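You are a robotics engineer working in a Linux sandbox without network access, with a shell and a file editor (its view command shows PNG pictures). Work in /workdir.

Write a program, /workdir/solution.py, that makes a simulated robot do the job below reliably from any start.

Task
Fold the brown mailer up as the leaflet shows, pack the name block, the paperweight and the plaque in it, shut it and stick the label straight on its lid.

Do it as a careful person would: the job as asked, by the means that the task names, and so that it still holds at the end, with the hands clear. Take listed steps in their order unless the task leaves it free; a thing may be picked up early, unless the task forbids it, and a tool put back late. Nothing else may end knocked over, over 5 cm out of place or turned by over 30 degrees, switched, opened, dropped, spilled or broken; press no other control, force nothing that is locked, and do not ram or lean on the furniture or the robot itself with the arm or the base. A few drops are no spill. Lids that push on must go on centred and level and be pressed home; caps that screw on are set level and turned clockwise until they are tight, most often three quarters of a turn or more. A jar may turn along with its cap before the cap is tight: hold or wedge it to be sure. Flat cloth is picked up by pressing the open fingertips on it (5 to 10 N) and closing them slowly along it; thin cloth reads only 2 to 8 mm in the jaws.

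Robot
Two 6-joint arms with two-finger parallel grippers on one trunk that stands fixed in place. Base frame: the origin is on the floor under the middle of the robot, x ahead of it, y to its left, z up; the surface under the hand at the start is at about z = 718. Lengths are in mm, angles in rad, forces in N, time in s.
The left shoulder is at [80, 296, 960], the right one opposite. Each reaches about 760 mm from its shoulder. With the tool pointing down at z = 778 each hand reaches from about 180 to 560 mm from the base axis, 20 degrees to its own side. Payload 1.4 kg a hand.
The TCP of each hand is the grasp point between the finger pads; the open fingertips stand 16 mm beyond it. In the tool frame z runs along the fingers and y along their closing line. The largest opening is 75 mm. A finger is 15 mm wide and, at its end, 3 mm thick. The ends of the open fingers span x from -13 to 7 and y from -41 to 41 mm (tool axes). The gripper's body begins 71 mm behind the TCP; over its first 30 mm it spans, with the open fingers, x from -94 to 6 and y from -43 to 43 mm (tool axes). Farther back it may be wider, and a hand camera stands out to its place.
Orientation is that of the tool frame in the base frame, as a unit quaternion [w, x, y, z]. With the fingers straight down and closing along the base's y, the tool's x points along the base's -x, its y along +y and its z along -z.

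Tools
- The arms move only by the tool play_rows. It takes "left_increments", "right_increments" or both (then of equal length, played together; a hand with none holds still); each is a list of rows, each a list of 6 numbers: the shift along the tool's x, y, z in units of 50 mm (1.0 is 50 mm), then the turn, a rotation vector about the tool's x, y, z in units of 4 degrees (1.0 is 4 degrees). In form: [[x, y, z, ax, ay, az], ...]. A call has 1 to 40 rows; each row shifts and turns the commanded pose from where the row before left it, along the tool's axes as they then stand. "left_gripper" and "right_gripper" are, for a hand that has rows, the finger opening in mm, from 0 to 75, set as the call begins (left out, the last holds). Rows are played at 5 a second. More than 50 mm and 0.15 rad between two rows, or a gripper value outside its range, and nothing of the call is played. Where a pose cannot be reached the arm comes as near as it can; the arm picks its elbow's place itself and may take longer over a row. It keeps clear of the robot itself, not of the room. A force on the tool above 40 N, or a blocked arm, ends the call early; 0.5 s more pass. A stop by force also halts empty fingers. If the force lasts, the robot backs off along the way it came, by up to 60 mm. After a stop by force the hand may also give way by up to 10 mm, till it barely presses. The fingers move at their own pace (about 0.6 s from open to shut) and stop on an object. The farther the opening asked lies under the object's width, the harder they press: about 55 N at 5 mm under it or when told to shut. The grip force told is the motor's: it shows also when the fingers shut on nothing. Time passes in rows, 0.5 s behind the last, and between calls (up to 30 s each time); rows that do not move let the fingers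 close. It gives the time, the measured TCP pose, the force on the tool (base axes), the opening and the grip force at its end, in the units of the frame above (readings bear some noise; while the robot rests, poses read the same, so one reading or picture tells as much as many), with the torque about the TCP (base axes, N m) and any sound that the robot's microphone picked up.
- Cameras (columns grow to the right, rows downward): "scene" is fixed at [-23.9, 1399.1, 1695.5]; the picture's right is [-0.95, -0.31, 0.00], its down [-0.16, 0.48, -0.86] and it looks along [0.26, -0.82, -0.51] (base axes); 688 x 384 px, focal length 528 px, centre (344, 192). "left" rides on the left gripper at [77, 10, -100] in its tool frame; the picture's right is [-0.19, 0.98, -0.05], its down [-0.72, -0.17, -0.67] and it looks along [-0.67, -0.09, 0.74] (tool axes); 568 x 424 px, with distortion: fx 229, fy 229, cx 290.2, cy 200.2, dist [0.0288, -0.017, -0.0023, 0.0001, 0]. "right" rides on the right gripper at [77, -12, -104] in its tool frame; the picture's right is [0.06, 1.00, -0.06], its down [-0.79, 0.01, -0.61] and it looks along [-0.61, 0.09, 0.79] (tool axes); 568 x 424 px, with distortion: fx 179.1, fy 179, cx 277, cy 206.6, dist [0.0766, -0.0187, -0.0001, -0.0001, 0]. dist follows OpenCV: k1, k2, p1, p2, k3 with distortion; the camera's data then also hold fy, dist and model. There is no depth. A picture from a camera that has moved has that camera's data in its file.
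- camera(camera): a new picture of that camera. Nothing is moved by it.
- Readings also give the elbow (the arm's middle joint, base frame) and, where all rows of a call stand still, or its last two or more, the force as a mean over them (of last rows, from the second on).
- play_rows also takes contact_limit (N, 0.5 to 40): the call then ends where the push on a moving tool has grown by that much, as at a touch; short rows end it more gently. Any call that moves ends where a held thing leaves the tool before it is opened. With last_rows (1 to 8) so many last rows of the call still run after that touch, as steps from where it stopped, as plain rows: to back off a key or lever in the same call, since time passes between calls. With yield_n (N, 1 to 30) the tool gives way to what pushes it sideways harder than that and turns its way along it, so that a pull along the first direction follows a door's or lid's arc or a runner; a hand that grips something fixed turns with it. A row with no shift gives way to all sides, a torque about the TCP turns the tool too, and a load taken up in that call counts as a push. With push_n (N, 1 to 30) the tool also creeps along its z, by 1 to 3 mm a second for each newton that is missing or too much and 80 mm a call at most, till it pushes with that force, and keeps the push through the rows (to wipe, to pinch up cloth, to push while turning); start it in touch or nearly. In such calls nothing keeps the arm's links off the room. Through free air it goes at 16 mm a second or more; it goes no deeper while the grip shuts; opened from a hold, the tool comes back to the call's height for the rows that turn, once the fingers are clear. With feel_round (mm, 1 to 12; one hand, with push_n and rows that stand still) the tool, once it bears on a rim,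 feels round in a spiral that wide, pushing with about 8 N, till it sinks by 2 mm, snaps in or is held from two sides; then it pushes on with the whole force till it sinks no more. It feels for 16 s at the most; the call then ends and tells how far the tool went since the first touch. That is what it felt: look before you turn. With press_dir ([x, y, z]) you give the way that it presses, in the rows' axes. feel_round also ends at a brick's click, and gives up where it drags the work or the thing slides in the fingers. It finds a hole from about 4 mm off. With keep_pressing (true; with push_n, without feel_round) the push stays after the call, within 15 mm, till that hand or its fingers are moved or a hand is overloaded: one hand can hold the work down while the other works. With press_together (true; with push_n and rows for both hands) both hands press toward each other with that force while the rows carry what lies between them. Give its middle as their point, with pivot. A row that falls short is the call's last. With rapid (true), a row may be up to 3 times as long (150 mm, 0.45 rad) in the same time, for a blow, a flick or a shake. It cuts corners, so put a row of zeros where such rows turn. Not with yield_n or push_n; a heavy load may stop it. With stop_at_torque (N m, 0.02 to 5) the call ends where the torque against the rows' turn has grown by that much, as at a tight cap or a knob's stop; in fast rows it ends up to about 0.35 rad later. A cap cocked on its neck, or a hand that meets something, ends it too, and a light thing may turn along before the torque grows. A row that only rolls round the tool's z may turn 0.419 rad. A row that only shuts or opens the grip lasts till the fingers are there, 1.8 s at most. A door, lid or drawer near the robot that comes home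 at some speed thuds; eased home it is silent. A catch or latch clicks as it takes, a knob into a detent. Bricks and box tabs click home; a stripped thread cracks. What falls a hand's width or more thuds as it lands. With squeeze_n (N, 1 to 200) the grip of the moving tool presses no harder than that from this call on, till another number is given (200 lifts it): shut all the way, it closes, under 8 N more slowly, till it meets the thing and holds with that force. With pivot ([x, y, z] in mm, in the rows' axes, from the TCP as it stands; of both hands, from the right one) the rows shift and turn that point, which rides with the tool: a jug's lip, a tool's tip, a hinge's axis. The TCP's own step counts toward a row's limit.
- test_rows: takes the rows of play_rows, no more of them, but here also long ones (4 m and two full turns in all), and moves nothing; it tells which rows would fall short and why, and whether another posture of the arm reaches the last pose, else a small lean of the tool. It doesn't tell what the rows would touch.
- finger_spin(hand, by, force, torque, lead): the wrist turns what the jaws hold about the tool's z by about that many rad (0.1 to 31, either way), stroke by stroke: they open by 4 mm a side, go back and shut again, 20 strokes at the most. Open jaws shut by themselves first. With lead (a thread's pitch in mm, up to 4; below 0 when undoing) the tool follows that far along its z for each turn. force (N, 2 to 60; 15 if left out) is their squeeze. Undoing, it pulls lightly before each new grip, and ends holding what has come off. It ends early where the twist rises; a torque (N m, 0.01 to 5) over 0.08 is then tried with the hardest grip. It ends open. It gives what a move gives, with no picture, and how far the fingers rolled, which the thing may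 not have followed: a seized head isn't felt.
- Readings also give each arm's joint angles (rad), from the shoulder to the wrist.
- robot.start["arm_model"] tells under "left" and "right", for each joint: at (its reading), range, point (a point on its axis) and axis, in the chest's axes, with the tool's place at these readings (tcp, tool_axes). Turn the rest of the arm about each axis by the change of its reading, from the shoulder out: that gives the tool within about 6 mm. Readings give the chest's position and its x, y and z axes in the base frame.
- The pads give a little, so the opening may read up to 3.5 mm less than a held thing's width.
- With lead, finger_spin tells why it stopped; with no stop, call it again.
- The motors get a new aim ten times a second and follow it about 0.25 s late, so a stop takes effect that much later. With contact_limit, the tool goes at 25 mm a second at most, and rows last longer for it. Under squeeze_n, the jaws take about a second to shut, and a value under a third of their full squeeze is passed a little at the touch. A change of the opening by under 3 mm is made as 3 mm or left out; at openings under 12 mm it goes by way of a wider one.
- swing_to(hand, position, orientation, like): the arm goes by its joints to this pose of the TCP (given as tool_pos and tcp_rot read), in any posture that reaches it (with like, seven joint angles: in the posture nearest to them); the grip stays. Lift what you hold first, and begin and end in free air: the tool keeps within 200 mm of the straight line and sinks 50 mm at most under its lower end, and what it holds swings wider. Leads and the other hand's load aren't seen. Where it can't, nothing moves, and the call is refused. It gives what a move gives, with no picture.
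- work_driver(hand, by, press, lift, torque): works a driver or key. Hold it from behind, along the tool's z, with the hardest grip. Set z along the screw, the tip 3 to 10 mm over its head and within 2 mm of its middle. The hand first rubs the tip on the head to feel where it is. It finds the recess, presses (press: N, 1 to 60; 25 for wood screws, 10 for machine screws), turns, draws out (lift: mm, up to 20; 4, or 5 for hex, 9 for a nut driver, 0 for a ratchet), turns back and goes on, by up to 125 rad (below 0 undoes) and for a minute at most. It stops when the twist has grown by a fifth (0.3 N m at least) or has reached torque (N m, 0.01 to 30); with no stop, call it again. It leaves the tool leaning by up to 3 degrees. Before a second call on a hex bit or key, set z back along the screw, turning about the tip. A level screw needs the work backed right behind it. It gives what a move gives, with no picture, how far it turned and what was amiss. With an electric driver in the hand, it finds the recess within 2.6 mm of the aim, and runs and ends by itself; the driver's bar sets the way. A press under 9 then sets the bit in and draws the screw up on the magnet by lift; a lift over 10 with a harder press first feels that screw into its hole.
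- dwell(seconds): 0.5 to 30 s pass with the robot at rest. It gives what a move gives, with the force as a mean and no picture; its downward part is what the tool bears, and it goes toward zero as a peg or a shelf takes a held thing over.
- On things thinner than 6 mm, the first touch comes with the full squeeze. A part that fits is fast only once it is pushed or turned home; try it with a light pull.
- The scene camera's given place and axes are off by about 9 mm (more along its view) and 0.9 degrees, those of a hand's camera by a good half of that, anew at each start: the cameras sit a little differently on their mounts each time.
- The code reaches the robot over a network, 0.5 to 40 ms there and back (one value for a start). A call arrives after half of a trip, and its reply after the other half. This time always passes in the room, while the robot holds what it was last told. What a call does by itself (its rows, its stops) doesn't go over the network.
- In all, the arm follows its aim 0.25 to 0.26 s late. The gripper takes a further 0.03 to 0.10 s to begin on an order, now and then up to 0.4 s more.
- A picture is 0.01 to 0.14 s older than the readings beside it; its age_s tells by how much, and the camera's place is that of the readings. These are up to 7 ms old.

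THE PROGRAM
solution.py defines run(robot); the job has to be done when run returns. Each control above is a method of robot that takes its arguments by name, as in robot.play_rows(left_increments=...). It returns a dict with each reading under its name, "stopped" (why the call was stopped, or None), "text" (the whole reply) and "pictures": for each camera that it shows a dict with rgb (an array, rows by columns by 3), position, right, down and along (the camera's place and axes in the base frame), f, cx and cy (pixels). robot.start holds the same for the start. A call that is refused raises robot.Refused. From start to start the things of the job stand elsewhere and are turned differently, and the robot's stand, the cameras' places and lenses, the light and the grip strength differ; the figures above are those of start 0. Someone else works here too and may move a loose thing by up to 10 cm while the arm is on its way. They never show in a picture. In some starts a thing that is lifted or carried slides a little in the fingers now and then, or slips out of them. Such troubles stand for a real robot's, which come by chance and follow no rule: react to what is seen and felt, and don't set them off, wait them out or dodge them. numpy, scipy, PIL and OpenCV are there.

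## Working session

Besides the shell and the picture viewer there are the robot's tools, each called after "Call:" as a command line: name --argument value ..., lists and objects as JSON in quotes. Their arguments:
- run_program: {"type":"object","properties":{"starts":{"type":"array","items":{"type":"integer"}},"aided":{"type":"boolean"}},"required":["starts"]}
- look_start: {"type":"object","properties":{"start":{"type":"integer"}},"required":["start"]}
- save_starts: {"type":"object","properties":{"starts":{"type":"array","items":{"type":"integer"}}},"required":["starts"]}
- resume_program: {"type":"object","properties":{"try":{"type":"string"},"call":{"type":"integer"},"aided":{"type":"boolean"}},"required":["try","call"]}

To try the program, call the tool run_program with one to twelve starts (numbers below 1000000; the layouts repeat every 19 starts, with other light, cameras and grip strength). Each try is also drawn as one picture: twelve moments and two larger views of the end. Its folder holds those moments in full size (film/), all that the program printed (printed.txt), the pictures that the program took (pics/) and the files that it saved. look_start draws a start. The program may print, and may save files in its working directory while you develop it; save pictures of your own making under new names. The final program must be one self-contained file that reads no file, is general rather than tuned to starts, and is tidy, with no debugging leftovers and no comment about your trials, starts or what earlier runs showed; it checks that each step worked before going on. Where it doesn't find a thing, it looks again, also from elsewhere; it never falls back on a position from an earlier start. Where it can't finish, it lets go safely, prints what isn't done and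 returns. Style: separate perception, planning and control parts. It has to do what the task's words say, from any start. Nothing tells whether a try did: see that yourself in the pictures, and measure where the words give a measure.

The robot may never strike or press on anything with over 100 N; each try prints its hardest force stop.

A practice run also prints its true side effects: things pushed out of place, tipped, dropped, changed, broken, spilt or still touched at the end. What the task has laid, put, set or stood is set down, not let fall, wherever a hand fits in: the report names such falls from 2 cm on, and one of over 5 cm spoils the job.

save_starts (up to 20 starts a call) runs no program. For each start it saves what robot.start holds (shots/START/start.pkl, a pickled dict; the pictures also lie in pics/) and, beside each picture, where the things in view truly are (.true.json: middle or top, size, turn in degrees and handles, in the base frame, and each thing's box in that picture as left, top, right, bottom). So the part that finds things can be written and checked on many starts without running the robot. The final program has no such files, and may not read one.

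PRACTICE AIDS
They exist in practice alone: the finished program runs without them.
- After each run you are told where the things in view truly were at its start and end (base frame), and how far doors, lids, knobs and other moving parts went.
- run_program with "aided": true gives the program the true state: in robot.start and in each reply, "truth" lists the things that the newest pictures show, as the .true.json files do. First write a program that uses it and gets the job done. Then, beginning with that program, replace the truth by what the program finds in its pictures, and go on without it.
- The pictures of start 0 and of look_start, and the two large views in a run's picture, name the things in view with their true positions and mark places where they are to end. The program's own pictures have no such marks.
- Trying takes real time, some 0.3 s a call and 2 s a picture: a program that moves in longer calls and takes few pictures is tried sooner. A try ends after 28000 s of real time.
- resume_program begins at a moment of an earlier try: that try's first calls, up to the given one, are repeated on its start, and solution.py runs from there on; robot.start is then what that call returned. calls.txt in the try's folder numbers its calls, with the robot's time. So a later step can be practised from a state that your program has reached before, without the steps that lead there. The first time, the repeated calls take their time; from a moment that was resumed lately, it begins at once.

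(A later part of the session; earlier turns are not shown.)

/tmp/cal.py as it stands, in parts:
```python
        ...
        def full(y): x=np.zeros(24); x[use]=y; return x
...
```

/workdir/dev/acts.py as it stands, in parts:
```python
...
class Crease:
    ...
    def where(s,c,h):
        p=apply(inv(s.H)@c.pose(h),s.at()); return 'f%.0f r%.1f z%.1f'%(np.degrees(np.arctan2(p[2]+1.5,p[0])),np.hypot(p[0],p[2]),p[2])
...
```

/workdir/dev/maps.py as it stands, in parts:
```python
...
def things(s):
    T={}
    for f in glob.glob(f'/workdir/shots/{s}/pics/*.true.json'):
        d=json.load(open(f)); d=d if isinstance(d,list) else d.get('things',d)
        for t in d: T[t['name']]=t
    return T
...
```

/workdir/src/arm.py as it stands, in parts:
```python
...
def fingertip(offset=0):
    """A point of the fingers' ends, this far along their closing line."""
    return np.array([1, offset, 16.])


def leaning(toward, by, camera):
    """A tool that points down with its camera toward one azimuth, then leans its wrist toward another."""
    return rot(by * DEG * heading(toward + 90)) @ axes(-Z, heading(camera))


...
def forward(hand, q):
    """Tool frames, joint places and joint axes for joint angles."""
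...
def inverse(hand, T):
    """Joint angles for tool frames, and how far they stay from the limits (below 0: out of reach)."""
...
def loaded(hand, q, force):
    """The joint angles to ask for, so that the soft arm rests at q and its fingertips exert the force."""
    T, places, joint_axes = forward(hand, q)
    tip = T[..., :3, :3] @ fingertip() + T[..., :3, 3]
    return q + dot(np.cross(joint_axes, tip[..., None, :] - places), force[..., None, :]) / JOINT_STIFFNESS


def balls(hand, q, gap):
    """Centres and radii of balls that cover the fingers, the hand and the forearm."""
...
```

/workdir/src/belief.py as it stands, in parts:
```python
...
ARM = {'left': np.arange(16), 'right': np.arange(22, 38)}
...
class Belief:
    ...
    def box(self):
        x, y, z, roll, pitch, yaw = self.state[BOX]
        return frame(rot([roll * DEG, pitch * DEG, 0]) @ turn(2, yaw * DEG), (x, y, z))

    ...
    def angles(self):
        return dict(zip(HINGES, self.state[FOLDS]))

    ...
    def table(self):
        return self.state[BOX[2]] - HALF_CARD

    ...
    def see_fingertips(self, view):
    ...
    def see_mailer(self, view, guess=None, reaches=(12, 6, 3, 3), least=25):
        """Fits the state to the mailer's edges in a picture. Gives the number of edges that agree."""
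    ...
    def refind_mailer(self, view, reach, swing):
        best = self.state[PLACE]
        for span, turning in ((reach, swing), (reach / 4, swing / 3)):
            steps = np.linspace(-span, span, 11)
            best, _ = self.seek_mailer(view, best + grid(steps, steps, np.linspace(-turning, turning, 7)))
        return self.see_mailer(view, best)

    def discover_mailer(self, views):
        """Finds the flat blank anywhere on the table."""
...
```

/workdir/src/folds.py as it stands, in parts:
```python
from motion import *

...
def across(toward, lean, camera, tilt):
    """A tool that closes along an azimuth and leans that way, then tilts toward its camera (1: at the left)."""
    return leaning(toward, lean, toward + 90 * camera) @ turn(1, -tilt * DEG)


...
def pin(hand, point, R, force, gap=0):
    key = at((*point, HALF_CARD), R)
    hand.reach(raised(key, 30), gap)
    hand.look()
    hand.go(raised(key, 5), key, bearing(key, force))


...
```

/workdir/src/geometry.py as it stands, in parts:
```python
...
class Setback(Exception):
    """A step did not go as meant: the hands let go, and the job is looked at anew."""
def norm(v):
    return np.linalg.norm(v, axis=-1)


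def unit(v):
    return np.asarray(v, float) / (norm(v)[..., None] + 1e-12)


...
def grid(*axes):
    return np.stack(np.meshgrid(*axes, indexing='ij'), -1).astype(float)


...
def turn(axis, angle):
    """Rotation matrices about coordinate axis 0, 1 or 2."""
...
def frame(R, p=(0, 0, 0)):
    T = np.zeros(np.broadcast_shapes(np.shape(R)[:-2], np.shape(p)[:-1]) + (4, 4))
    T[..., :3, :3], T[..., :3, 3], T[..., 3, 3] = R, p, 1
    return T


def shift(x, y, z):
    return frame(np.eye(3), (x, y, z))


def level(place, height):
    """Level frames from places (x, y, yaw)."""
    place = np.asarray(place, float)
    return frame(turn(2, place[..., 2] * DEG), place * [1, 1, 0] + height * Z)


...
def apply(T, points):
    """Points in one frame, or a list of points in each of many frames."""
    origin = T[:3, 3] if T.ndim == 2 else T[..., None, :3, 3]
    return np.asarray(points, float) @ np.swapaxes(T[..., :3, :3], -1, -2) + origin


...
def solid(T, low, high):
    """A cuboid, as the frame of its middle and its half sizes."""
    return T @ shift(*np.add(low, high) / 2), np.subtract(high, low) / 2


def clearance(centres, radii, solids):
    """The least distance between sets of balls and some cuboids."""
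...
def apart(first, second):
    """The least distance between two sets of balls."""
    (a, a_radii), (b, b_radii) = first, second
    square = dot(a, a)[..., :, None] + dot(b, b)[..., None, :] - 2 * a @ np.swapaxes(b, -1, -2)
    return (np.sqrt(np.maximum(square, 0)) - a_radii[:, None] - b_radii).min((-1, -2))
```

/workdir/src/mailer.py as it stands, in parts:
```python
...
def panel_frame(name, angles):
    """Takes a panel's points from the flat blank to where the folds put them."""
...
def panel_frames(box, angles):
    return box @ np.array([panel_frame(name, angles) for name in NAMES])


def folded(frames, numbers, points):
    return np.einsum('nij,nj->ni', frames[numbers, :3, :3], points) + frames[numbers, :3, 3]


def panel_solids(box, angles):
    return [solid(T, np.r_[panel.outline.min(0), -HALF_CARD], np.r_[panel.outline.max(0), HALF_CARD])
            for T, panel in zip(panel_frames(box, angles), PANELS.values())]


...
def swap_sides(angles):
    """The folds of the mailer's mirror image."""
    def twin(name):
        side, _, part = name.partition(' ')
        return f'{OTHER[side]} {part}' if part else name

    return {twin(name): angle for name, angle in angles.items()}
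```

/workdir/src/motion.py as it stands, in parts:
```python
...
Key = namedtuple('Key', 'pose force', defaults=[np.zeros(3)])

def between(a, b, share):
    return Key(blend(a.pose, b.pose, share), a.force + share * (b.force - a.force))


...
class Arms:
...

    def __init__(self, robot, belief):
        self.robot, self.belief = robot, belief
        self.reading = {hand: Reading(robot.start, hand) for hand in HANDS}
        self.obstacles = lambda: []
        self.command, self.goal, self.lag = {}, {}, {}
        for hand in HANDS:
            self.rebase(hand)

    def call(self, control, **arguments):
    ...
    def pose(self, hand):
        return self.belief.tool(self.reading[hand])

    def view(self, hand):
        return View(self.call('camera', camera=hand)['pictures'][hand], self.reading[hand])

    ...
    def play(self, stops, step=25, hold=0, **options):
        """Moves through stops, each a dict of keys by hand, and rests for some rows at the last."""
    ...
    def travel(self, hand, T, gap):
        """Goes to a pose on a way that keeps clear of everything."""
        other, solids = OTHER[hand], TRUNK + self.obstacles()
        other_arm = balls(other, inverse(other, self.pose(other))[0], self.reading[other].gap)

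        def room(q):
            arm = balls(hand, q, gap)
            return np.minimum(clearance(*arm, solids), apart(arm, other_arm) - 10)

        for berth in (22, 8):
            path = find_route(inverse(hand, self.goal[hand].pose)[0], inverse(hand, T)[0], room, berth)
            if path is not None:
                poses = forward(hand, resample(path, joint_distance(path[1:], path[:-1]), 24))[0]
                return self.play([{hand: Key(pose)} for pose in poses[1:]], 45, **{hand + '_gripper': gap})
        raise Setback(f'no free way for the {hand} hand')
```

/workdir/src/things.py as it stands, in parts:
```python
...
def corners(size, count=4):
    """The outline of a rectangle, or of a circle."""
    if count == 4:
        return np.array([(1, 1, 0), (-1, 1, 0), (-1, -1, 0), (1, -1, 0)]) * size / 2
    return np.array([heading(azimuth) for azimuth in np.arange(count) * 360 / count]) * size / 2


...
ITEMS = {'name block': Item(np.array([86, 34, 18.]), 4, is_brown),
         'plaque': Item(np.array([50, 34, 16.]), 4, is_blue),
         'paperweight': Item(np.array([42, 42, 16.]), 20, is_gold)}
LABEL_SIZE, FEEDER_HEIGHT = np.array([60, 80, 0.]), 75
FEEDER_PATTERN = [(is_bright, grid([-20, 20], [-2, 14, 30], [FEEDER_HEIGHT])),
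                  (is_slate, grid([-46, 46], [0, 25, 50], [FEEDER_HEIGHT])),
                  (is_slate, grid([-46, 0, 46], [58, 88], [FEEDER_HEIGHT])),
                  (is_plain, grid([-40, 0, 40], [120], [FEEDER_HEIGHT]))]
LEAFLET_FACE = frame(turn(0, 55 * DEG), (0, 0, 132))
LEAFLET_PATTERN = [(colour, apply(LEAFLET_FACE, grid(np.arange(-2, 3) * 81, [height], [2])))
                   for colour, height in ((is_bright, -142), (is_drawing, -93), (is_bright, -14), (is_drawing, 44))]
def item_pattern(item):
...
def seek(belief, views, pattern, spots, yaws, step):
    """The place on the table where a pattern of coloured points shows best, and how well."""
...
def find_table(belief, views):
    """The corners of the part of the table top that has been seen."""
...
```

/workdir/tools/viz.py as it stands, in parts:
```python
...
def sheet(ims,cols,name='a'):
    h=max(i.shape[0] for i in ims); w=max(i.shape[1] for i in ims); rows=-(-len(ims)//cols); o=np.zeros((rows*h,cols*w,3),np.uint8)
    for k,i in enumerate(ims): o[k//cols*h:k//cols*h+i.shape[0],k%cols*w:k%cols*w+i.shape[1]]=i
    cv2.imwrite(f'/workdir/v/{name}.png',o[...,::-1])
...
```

```bash
cd /workdir && grep -h slide runs/082_*/log.txt
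```

```text
slide (0, 0, -25) 14 0.45 0 ca0 got [-5 -6] -5.0 F[7 4 20] [0 -2 -1] 129
slide (0, 0, 25) 14 0.45 1 ca0 got [1 3] 19.0 F[-7 -1 17] [-3 4 -2] 93
slide (50, 0, 0) 14 0.45 0 ca0 got [38 2] 1.0 F[-9 0 18] [-11 6 -2] 137
slide (-50, 0, 0) 14 0.55 0 ca0 got [-44 1] 0.0 F[6 -1 16] [-6 1 -3] 142
slide (0, -40, 0) 14 0.45 0 ca0 got [-2 -31] -1.0 F[-1 9 19] [-6 3 -1] 135
slide (0, 40, 0) 14 0.55 0 ca0 got [1 37] 0.0 F[0 -6 16] [-2 5 -3] 140
slide (40, -20, -20) 18 0.5 0 ca0 got [41 -25] -14.0 F[-6 6 17] [2 -4 -1] 137
slide (-40, 20, 20) 18 0.5 1 ca0 got [-35 19] 19.0 F[10 -4 21] [-5 0 -3] 153
slide (0, 0, -25) 14 0.45 0 ca0 got [-6 -6] -3.0 F[5 2 17] [-9 -7 -5] 139
slide (0, 0, 25) 14 0.45 1 ca0 got [-6 3] 13.0 F[4 -2 16] [-1 3 -3] 92
slide (50, 0, 0) 14 0.45 0 ca0 got [35 0] 0.0 F[-10 1 16] [-3 5 -0] 51
slide (-50, 0, 0) 14 0.55 0 ca0 got [-45 0] -1.0 F[7 0 14] [-6 1 -5] 98
slide (0, -40, 0) 14 0.45 0 ca0 got [1 -36] 0.0 F[1 7 15] [-1 -3 -3] 130
slide (0, 40, 0) 14 0.55 0 ca0 got [0 37] 1.0 F[-2 -6 12] [-2 4 -2] 129
slide (40, -20, -20) 18 0.5 0 ca0 got [34 -21] -14.0 F[-5 4 19] [-4 -8 -4] 123
slide (-40, 20, 20) 18 0.5 1 ca0 got [-8 6] 4.0 F[2 -1 20] [-5 -1 -2] 152
slide (0, 0, -25) 14 0.45 0 ca0 got [-6 2] -2.0 F[6 -3 18] [-10 2 -5] 117
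slide (0, 0, 25) 14 0.45 1 ca0 got [-6 -5] 16.0 F[0 10 22] [-14 9 -2] 137
slide (50, 0, 0) 14 0.45 0 ca0 got [37 3] 0.0 F[-9 0 16] [-9 8 -4] 105
slide (-50, 0, 0) 14 0.55 0 ca0 got [-47 4] 0.0 F[8 -1 17] [-11 6 -5] 107
slide (0, -40, 0) 14 0.45 0 ca0 got [2 -31] 1.0 F[0 7 15] [-1 0 -4] 102
slide (0, 40, 0) 14 0.55 0 ca0 got [-5 37] 0.0 F[2 -7 16] [-7 7 -5] 110
slide (40, -20, -20) 18 0.5 0 ca0 got [25 -16] -7.0 F[-6 5 16] [3 -2 -3] 113
slide (-40, 20, 20) 18 0.5 1 ca0 got [-39 23] 18.0 F[7 3 19] [-9 2 -2] 121
slide (0, 0, -25) 14 0.45 0 ca0 got [0 -7] -3.0 F[2 5 16] [-3 -5 -3] 117
slide (0, 0, 25) 14 0.45 1 ca0 got [-9 -1] 15.0 F[6 1 15] [-4 -1 -4] 75
slide (50, 0, 0) 14 0.45 0 ca0 got [33 -2] -1.0 F[-8 -1 19] [-9 -6 -2] 111
slide (-50, 0, 0) 14 0.55 0 ca0 got [-47 -2] 0.0 F[7 0 16] [-5 -1 -3] 114
slide (0, -40, 0) 14 0.45 0 ca0 got [3 -34] 0.0 F[1 8 15] [-1 0 -3] 117
slide (0, 40, 0) 14 0.55 0 ca0 got [-1 35] 1.0 F[-1 -7 15] [-2 2 -2] 121
slide (40, -20, -20) 18 0.5 0 ca0 got [36 -20] -15.0 F[-3 6 23] [-1 -4 -2] 110
slide (-40, 20, 20) 18 0.5 1 ca0 got [-34 17] 19.0 F[8 -1 18] [-7 -3 -4] 73
```

```bash
cd /workdir && cp solution.py dev/slide_test.py && cat >> src/things.py <<'E'


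class Scene:
    """What is known of the things round the mailer."""

    def __init__(self, belief):
        self.belief = belief
        self.table = self.leaflet = self.feeder = None
        self.items = {}

    def over_table(self, points):
        """How far points lie inside the table's edge."""
        sides = unit(np.roll(self.table, -1, 0) - self.table)
        inward = sides[:, ::-1] * [-1, 1]
        return (points[..., :2] @ inward.T - dot(self.table, inward)).min(-1)

    def fixtures(self):
        solids = list(TRUNK)
        if self.leaflet is not None:
            face = level(self.leaflet, self.belief.table) @ LEAFLET_FACE
            solids.append(solid(face, (-225, -170, -150), (225, 170, 10)))
        if self.feeder is not None:
            foot = level(self.feeder, self.belief.table)
            solids += [solid(foot, (-64, -20, -50), (64, 106, FEEDER_HEIGHT)),
                       solid(foot, (-34, -44, FEEDER_HEIGHT - 10), (34, 0, FEEDER_HEIGHT))]
        return solids

    def item_solids(self, but=None):
        return [solid(level(place, self.belief.table), ITEMS[name].size * [-.5, -.5, -2], ITEMS[name].size * [.5, .5, 1])
                for name, place in self.items.items() if name != but]

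    def obstacles(self):
        if self.table is None:
            return TRUNK + [solid(np.eye(4), (-900, -900, 0), (900, 900, self.belief.table + 90))]
        return (self.fixtures() + self.item_solids() + panel_solids(self.belief.box, self.belief.angles)
                + [solid(np.eye(4), (-900, -900, 0), (900, 900, self.belief.table))])

    def spots(self, step):
        spots = grid(np.arange(0, 900, step), np.arange(-750, 750, step)).reshape(-1, 2)
        return spots[self.over_table(spots) > -60]

    def find_fixtures(self, views):
        self.table = find_table(self.belief, views)
        leaflet, shown = seek(self.belief, views, LEAFLET_PATTERN, self.spots(20), np.arange(-160, -19, 10), 20)
        self.leaflet = leaflet if shown > .4 else None
        feeder, shown = seek(self.belief, views, FEEDER_PATTERN, self.spots(12), np.arange(-180, 180, 15), 12)
        self.feeder = feeder if shown > .5 else None

    def find_item(self, name, views, spots=None):
        item = ITEMS[name]
        place, shown = seek(self.belief, views, item_pattern(item), self.spots(8) if spots is None else spots,
                            np.arange(0, 720 / item.corner_count, 15), 8)
        if shown > .3:
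            self.items[name] = place
        return shown > .3
E
sed -i 's/TRUNK + self.obstacles()/self.obstacles()/; s/self.obstacles = lambda: \[\]/self.obstacles = obstacles/; s/def __init__(self, robot, belief):/def __init__(self, robot, belief, obstacles):/' src/motion.py
cat > src/hands.py <<'E'
from motion import *

# ======================================================================================================
# Control: looking round, and working in a thing's frame
# ======================================================================================================

SURVEY_JOINTS = ((-.25, -.1, 1.85, 1.42), (-.25, -.25, 1.85, 1.15), (.7, -.25, 1.85, 1.15), (.45, .15, 1.55, 1.42),
                 (-.9, -.1, 1.85, 1.3), (.1, .3, 1.3, 1.2), (.9, .1, 1.6, 1.4), (-1.4, -.1, 1.85, 1.3))
CAMERA_PLACE = np.array([77, 0, -102.])


def azimuth_to_shoulder(hand, point):
    return np.arctan2(*(SHOULDER[hand] - point)[1::-1]) / DEG


def aimed_at(target, distance, R, aim=22):
    """The pose in which a tool's camera has the target clear of the fingers."""
    return frame(R, target - R @ (CAMERA_PLACE + distance * turn(1, -aim * DEG)[:, 2]))


class Eyes:
    """Takes the hands' cameras to where they see what is needed."""

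    def __init__(self, arms, scene):
        self.arms, self.scene, self.belief = arms, scene, scene.belief

    def within_reach(self, hand, poses, berth=20):
        q, margin = inverse(hand, poses)
        arm = balls(hand, q, 75)
        return (margin > .12) & (clearance(*arm, self.scene.obstacles()) > berth) & (
            apart(arm, self.arms.balls(OTHER[hand])) > 15 + berth)

    def look_at(self, hand, target, distance, azimuth=None, lean=0):
        """A picture of the target, from as near to that side as the arm allows."""
        azimuth = azimuth_to_shoulder(hand, target) if azimuth is None else azimuth
        choices = sorted(product(range(-120, 121, 20), (0, 15, 30, 45), (0, -35, 35, -70, 70), (1, 1.25, 1.6)),
                         key=lambda c: abs(c[0]) + 1.5 * abs(c[1] - lean) + abs(c[2]) / 2 + 150 * c[3])
        poses = np.array([aimed_at(target, distance * farther, leaning(azimuth + swing, by, azimuth + swing + roll))
                          for swing, by, roll, farther in choices])
        possible = self.within_reach(hand, poses)
        if not possible.any():
            return None
        self.arms.travel(hand, poses[possible.argmax()], 75)
        return self.arms.view(hand)

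    def look_round(self, postures):
        views = []
        for azimuth, *pitches in postures:
            for hand in HANDS:
                self.arms.travel(hand, forward(hand, np.array([-SIDE[hand] * azimuth, *pitches, 0, 0]))[0], 75)
                views.append(self.arms.view(hand))
                self.belief.see_fingertips(views[-1])
        return views

    def survey(self):
        """Finds everything on the table."""
        views = []
        for postures in (SURVEY_JOINTS[:4], SURVEY_JOINTS[4:]):
            views += self.look_round(postures)
            first = self.belief.discover_mailer(views[4:])
            if first is None:
                continue
            for view in reversed(views):
                if view is not first:
                    self.belief.refind_mailer(view, 50, 9)
            self.scene.find_fixtures(views)
            self.calibrate()
            self.scene.find_fixtures(views)
            if all([self.scene.find_item(name, views) for name in ITEMS]) and self.scene.feeder is not None:
                return
        raise Setback('the mailer, the label or a thing to be packed is nowhere to be seen')

    def calibrate(self):
        """Learns the arms' errors from pictures of the flat blank in postures that differ widely."""
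        random, middle = np.random.default_rng(0), apply(self.belief.box, (0, 50, 0))
        for hand in HANDS:
            self.arms.park(OTHER[hand])
            home = azimuth_to_shoulder(hand, middle)
            poses = np.array([aimed_at(middle + random.normal(0, 40, 3) * [1, 1, 0], random.uniform(190, 280),
                                       leaning(*random.uniform((-80, 0, -90), (80, 50, 90)) + [home, 0, home]))
                              for _ in range(400)])
            poses = poses[self.within_reach(hand, poses, 45)]
            q = inverse(hand, poses)[0]
            chosen = [norm(q - q.mean(0)).argmin()]
            while len(chosen) < 6:
                chosen.append(norm(q[:, None] - q[chosen]).min(1).argmax())
            for i in sorted(chosen, key=lambda i: q[i, 5]):
                self.arms.travel(hand, poses[i], 75)
                view = self.arms.view(hand)
                self.belief.see_fingertips(view)
                self.belief.see_mailer(view)

    def glance(self, hand):
        self.belief.see_mailer(self.arms.view(hand), reaches=(6, 3, 3))

    def inspect(self):
        """Measures the mailer's place and folds anew."""
        middle = apply(self.belief.box, (0, 40, 30))
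        views = [self.look_at(hand, middle, 260, 140 * SIDE[hand], 15) for hand in HANDS]
        return [view for view in views if view]


class Hand:
    """One hand at work in a thing's frame, which a mirror of -1 turns left for right."""

    def __init__(self, eyes, name, mirror=1, partner=None, origin=None):
        self.eyes, self.arms, self.name, self.mirror, self.partner = eyes, eyes.arms, name, mirror, partner
        self.origin = eyes.belief.box if origin is None else origin
        self.angles = eyes.belief.angles if mirror > 0 else swap_sides(eyes.belief.angles)
        self.gripping = self.engaged = False

    def reach(self, key, gap):
        self.arms.travel(self.name, placed(key, self.origin, self.mirror).pose, gap)
        self.engaged = True

    def look(self):
        self.eyes.glance(self.name)
        self.origin = self.eyes.belief.box

    def go(self, *keys, gap=None, braced=False, **options):
        """With braced, the partner takes up most of the sideways force."""
        stops = [{self.name: placed(key, self.origin, self.mirror)} for key in keys]
        if braced:
            holding = self.arms.goal[self.partner]
            for stop in stops:
                stop[self.partner] = Key(holding.pose, holding.force * Z - stop[self.name].force * [.7, .7, 0])
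        if gap is not None:
            options[self.name + '_gripper'] = gap
            self.gripping &= gap == 0
        self.arms.play(stops or [{self.name: self.arms.goal[self.name]}], **options)

    def grip(self, squeeze, least, most):
        self.gripping = True
        self.go(gap=0, hold=5, squeeze_n=squeeze)
        self.expect(least <= self.arms.reading[self.name].gap <= most, 'the fingers missed their hold')

    def wait(self, seconds):
        self.arms.call('dwell', seconds=seconds)

    def miss(self):
        """From where the fingertips should be to where they are."""
        return apply(self.arms.pose(self.name), fingertip()) - apply(self.arms.goal[self.name].pose, fingertip())

    def feel_height(self):
        """Takes the height at which the pressing finger has stopped for the true one."""
        self.origin = shift(0, 0, np.clip(self.miss()[2] + .5, -4, 4)) @ self.origin

    @staticmethod
    def expect(condition, trouble):
        if not condition:
            raise Setback(trouble)

    def leave(self):
        if self.engaged:
            self.engaged = False
            T = self.arms.goal[self.name].pose
            self.arms.play([{self.name: Key(T)}])
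            if self.gripping:
                self.go(gap=min(self.arms.reading[self.name].gap + 20, 75), hold=3)
            self.arms.play([{self.name: Key(shift(0, 0, up) @ T @ shift(0, 0, -back))}
                            for up, back in ((5, 0), (30, 5), (35, 30))], squeeze_n=200)
E
python3 - <<'E'
s=open('/workdir/src/motion.py').read()
s=s.replace('''def between(''','''def placed(key, origin, mirror):
    """A key that was given in a thing's frame (or in each of many), in the robot's."""
    T = origin * [mirror, 1, 1, 1]
    return Key(T @ key.pose * [1, mirror, 1, 1], T[..., :3, :3] @ key.force)


def between(''')
s=s.replace('''    def view(self, hand):''','''    def balls(self, hand):
        return balls(hand, inverse(hand, self.pose(hand))[0], self.reading[hand].gap)

    def view(self, hand):''')
s=s.replace('''        other, solids = OTHER[hand], self.obstacles()
        other_arm = balls(other, inverse(other, self.pose(other))[0], self.reading[other].gap)
''','''        other_arm, solids = self.balls(OTHER[hand]), self.obstacles()
''')
s+='''
    def park(self, hand):
        T = forward(hand, np.array([.25 * SIDE[hand], -.25, 1.85, 1.3, 0, 0]))[0]
        if not np.allclose(T, self.goal[hand].pose):
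            self.travel(hand, T, 75)
'''
open('/workdir/src/motion.py','w').write(s)
E
sed -i 's/^from motion import/from hands import/' src/folds.py
cat > src/steps.py <<'E'
from folds import *

# ======================================================================================================
# Planning: the steps of the leaflet, and the ways in which each can be done
# ======================================================================================================

Role = namedtuple('Role', 'hand mirror action')
Step = namedtuple('Step', 'name hinge least result ways')
Handle = namedtuple('Handle', 'role drag')


def roles(hand, mirror, action, *choices):
    """An action with every combination of its arguments, the preferred ones first."""
    def bound(arguments):
        return lambda actor: action(actor, *arguments)

    return [Role(hand, mirror, bound(arguments)) for arguments in product(*choices)]


def wall_ways(action, point, leans, force):
    """One hand works on the front or the back wall while the other pins the floor down."""
    ways = []
    for hand, mirror in product(HANDS, (1, -1)):
        holders = [role for camera in (1, -1) for role in roles(
            OTHER[hand], mirror, pin, [point], [across(-90, lean, camera, tilt) for lean, tilt in leans], [force])]
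        ways += product(roles(hand, mirror, action, (0, 15, 30)), holders)
    return ways


def side_steps(hand):
    """The steps for the side of the mailer that this hand has before it."""
    mirror, other = -SIDE[hand], OTHER[hand]
    on_floor = roles(other, -mirror, pin, [(25, 0)], [leaning(0, lean, 0) for lean in (35, 25, 45)], [10], [50])
    on_front = roles(other, -mirror, grip_wall, [(50, -53.5, 27)], [leaning(0, lean, 0) for lean in (45, 35, 55)], [9])
    on_side = (roles(other, -mirror, grip_ears, (35, 25)) if hand == 'right' else
               roles(other, -mirror, grip_wall, [(84.5, 0, 25)], [leaning(-90, lean, -90) for lean in (30, 20)], [7]))

    def step(name, part, least, result, action, choices, holders):
        return Step(name.format(hand), f'{hand} {part}', least, {f'{hand} {k}': v for k, v in result.items()},
                    list(product(roles(hand, mirror, action, *choices), holders)))

    return ([step(f'fold the {{}} {end} ear', f'{end} ear', 66, {f'{end} ear': 80}, fold_ear,
                  ([end], [leaning(toward, 49, camera + roll) for roll in (0, 20)]), on_floor)
             for end, toward, camera in (('front', -10, -125), ('back', -30, -133))],
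            [step('roll the {} side in', 'inner', 75, {'outer': 90, 'top': 90, 'inner': 90, 'front ear': 89,
                                                      'back ear': 89}, fold_side, ((0, 15), (28, 20)), on_side)],
            [step('bend the {} wing', 'wing', 35, {'wing': 55}, bend_wing, [(50, 65)], on_front),
             step('crimp the {} wing', 'wing', 84, {'wing': 92}, crimp_wing, [(55, 65)], on_front)])


def leaflet_steps():
    tilts = (0, 20, 40)
    steps = [Step('pry the front wall up', 'front', 11, {'front': 20},
                  wall_ways(pry_front, (40, 30), list(product((-20, -8), tilts)), 22)),
             Step('fold the back wall', 'back', 68, {'back': 81, 'lid': 15},
                  wall_ways(fold_back, (10, -38), list(product([52], (0, 15, 30))), 18)),
             Step('fold the front wall', 'front', 72, {'front': 83},
                  wall_ways(fold_front, (40, 14), list(product([0], (20, 35, 50))), 18))]
    for right, left in zip(side_steps('right'), side_steps('left')):
        steps += right + left
    tuck_ways = [way for hand in HANDS for way in product(
        roles(hand, -SIDE[hand], bend_tuck, (45, 60)),
        roles(OTHER[hand], SIDE[hand], grip_wall, [(50, -53.5, 27)], [leaning(0, lean, 0) for lean in (45, 55)], [9]))]
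    return steps + [Step('bend the tuck flap', 'tuck', 45, {'tuck': 58, 'lid': -4}, tuck_ways),
                    Step('shut the lid', 'lid', 85, {'lid': 92, 'tuck': 88},
                         [(role,) for hand in HANDS for role in roles(hand, -SIDE[hand], shut_lid, (15, 30))])]


def handles(angles):
    """The holds by which one hand can move the mailer; drag tells how hard they make it to turn on the spot."""
    def pressing(point, towards, drag):
        return [Handle(role, drag) for hand, mirror in product(HANDS, (1, -1)) for role in roles(
            hand, mirror, pin, [point], [leaning(toward, lean, toward) for lean in (12, 32) for toward in towards],
            [16], [75])]

    if angles['lid'] > 60:
        return pressing((0, 0, 55), (0, -45, -90, 45), 350)
    if angles['front'] > 60:
        return [Handle(role, 0) for hand, mirror in product(HANDS, (1, -1)) for role in roles(
            hand, mirror, grip_wall, [apply(panel_frame('front', angles), (30, -81, 0))],
            [across(-90, 92 - angles['front'], 1, tilt) for tilt in (0, 20, 40)], [0])]
    holds = pressing((176, 0), (0, 25, -25, 180), 110) + pressing((115, 0), (0, 25, -25, 180), 120)
    if angles['back'] + angles['lid'] < 5:
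        holds += pressing((0, 81), (90, 65, -65, -90), 250) + pressing((0, 236), (90, 70, -70, -90), 180)
        holds += pressing((0, 0), (0, 45, -45), 350)
    return holds
E
sed -i 's/    key = at((\*point, HALF_CARD), R)/    key = at((*point, HALF_CARD)[:3], R)/' src/folds.py
cat > src/planner.py <<'E'
from steps import *

# ======================================================================================================
# Planning: where the mailer has to lie for each step, and how it gets there
# ======================================================================================================

PLACES = grid(np.arange(220, 561, 20), np.arange(-260, 261, 20), np.arange(-180, 180, 7.5))
PLACE_UNITS = np.array([1, 1, 200 * DEG])
STRIDES = norm(grid(*[(-1, 0, 1)] * 3) * (PLACES[1, 1, 1] - PLACES[0, 0, 0]) * PLACE_UNITS)
AMPLE, MOVE_COST, NEVER = 20, 200, 1e6


class Ghost:
    """Stands in for a hand, and only notes where an action would take it."""

    def __init__(self, angles):
        self.angles, self.track, self.gap = angles, [], 0

    def reach(self, key, gap):
        self.go(key, gap=gap)

    def go(self, *keys, gap=None, **_):
        self.gap = self.gap if gap is None else gap
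        self.track += [(key, self.gap) for key in keys]

    def grip(self, *_):
        self.gap = 0

    def miss(self):
        return np.zeros(3)

    def __getattr__(self, _):
        return lambda *_: None


def rehearse(role, angles):
    """The keys of a role that differ enough to need a check each, with the fingers' gap; the last one first."""
    ghost = Ghost(angles if role.mirror > 0 else swap_sides(angles))
    role.action(ghost)
    traits = np.array([np.r_[apply(key.pose, [fingertip(), -WRIST_TO_TCP]).ravel(), 4 * key.force, gap]
                       for key, gap in ghost.track])
    chosen = [len(traits) - 1]
    while (distance := norm(traits[:, None] - traits[chosen]).min(1)).max() > 35:
        chosen.append(distance.argmax())
    return [ghost.track[i] for i in chosen]


class Planner:
    def __init__(self, scene):
        self.scene, self.belief = scene, scene.belief
        self.ease_maps = {}

    def role_ease(self, role, angles, origins):
        """The room to spare (mm; below 0: impossible) for a role at many origins, and its postures there."""
        ease, postures = np.full(len(origins), float(AMPLE)), []
        offsets, fixtures = self.belief.state[ARM[role.hand][:6]] * DEG, self.scene.fixtures()
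        for key, gap in rehearse(role, angles):
            live, q = ease > 0, np.zeros((len(origins), 6))
            T, force = placed(key, origins[live], role.mirror)
            q[live], margin = inverse(role.hand, T)
            asked = loaded(role.hand, q[live], force) - offsets
            margin = np.minimum(margin, np.minimum(asked - LIMITS[0], LIMITS[1] - asked).min(-1) - .03)
            tips = apply(T, [fingertip()])[:, 0]
            borne = np.where(tips[:, 2] < self.belief.table + 5, self.scene.over_table(tips) - 8 - gap / 2, AMPLE)
            ease[live] = np.min([ease[live], 150 * margin, borne], 0)
            postures.append((q, gap))
        for q, gap in postures:
            live = ease > 0
            centres, radii = balls(role.hand, q[live], gap)
            above = (centres[..., 2] - radii)[:, 2 * len(FINGER_BALLS):].min(-1) - self.belief.table
            ease[live] = np.min([ease[live], clearance(centres, radii, fixtures) - 5, 3 * above], 0)
        return ease, postures

    def way_eases(self, ways, angles, origins):
        """The room to spare for each way (one role, or a worker and a holder) at each origin."""
        known = {role: self.role_ease(role, angles, origins) for role in {role for way in ways for role in way}}
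        eases = np.array([np.min([known[role][0] for role in way], 0) for way in ways])
        for ease, (worker, *holders) in zip(eases, ways):
            for holder, (q, gap) in product(holders, known[worker][1]):
                live, (held, held_gap) = ease > 0, known[holder][1][0]
                if live.any():
                    distance = apart(balls(worker.hand, q[live], gap), balls(holder.hand, held[live], held_gap))
                    ease[live] = np.minimum(ease[live], 3 * distance)
        return eases

    def best_way(self, ways, origin=None, shun=()):
        """The easiest way as things stand now, or None. Shunned ways are taken only for want of others."""
        origin = self.belief.box if origin is None else origin
        eases = self.way_eases(ways, self.belief.angles, origin[None])[:, 0]
        merit = np.where(eases > 0, eases - [12 * list(shun).count(way) for way in ways], -NEVER)
        return ways[merit.argmax()] if eases.max() > 0 else None

    def mailer_room(self, places, angles):
        """The mailer's distance from fixtures and from falling off, and its distance from loose things."""
        boxes = level(places, self.belief.box[2, 3])
        points = apply(boxes, folded(panel_frames(np.eye(4), angles), EDGE_PANEL, EDGE_POINT)[EDGE_BEYOND < 0][::5])
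        borne = self.scene.over_table(apply(boxes, corners(np.array([150, 90, 0])))).min(-1)
        return (np.minimum(clearance(points, 0, self.scene.fixtures()), borne),
                clearance(points, 0, self.scene.item_solids()))

    def ease_map(self, step, angles):
        if step.name not in self.ease_maps:
            fits = self.mailer_room(PLACES, angles)[0] > 10
            self.ease_maps[step.name] = np.full(fits.shape, -1.)
            self.ease_maps[step.name][fits] = self.way_eases(
                step.ways, angles, level(PLACES[fits], self.belief.box[2, 3])).max(0)
        return self.ease_maps[step.name]
E
cat > /tmp/a.py <<'E'
import sys; sys.path.insert(0,'/workdir/tools')
from viz import *
from planner import *
b=Belief(); sc=Scene(b); sc.table=cv2.convexHull(np.array([[100,-700],[900,-700],[900,700],[100,700]],np.float32))[:,0]; P=Planner(sc)
print(sc.over_table(np.array([300.,0,0])))
ang=dict.fromkeys(HINGES,0.); ims=[]
for s in leaflet_steps():
    t=time.time(); E=P.ease_map(s,ang); ang={**ang,**s.result}
    print(s.name,len(s.ways),(E>0).sum(),(E>10).sum(),round(time.time()-t,1))
    im=np.hstack([np.pad(np.where(E[::-1,::-1,k]>0,80+E[::-1,::-1,k]*8,0),((0,1),(0,1)),constant_values=60) for k in range(0,48,2)]).astype(np.uint8)
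    ims.append(cv2.resize(np.dstack([im]*3),None,fx=2.3,fy=2.3,interpolation=0))
sheet(ims,1)
E
python3 /tmp/a.py
```

```text
200.0
pry the front wall up 144 13841 12588 24.6
fold the back wall 72 3920 3462 9.8
fold the front wall 72 8148 7306 8.2
fold the right front ear 6 2125 1903 1.6
fold the right back ear 6 2757 2493 1.7
fold the left front ear 6 2125 1903 1.5
fold the left back ear 6 2757 2493 1.7
roll the right side in 8 1744 1524 3.4
roll the left side in 8 1724 1466 3.4
bend the right wing 6 1535 1288 1.5
crimp the right wing 6 2017 1752 1.6
bend the left wing 6 1535 1288 1.5
crimp the left wing 6 2017 1752 1.7
bend the tuck flap 8 2678 2294 2.8
shut the lid 4 6447 5664 1.3
```

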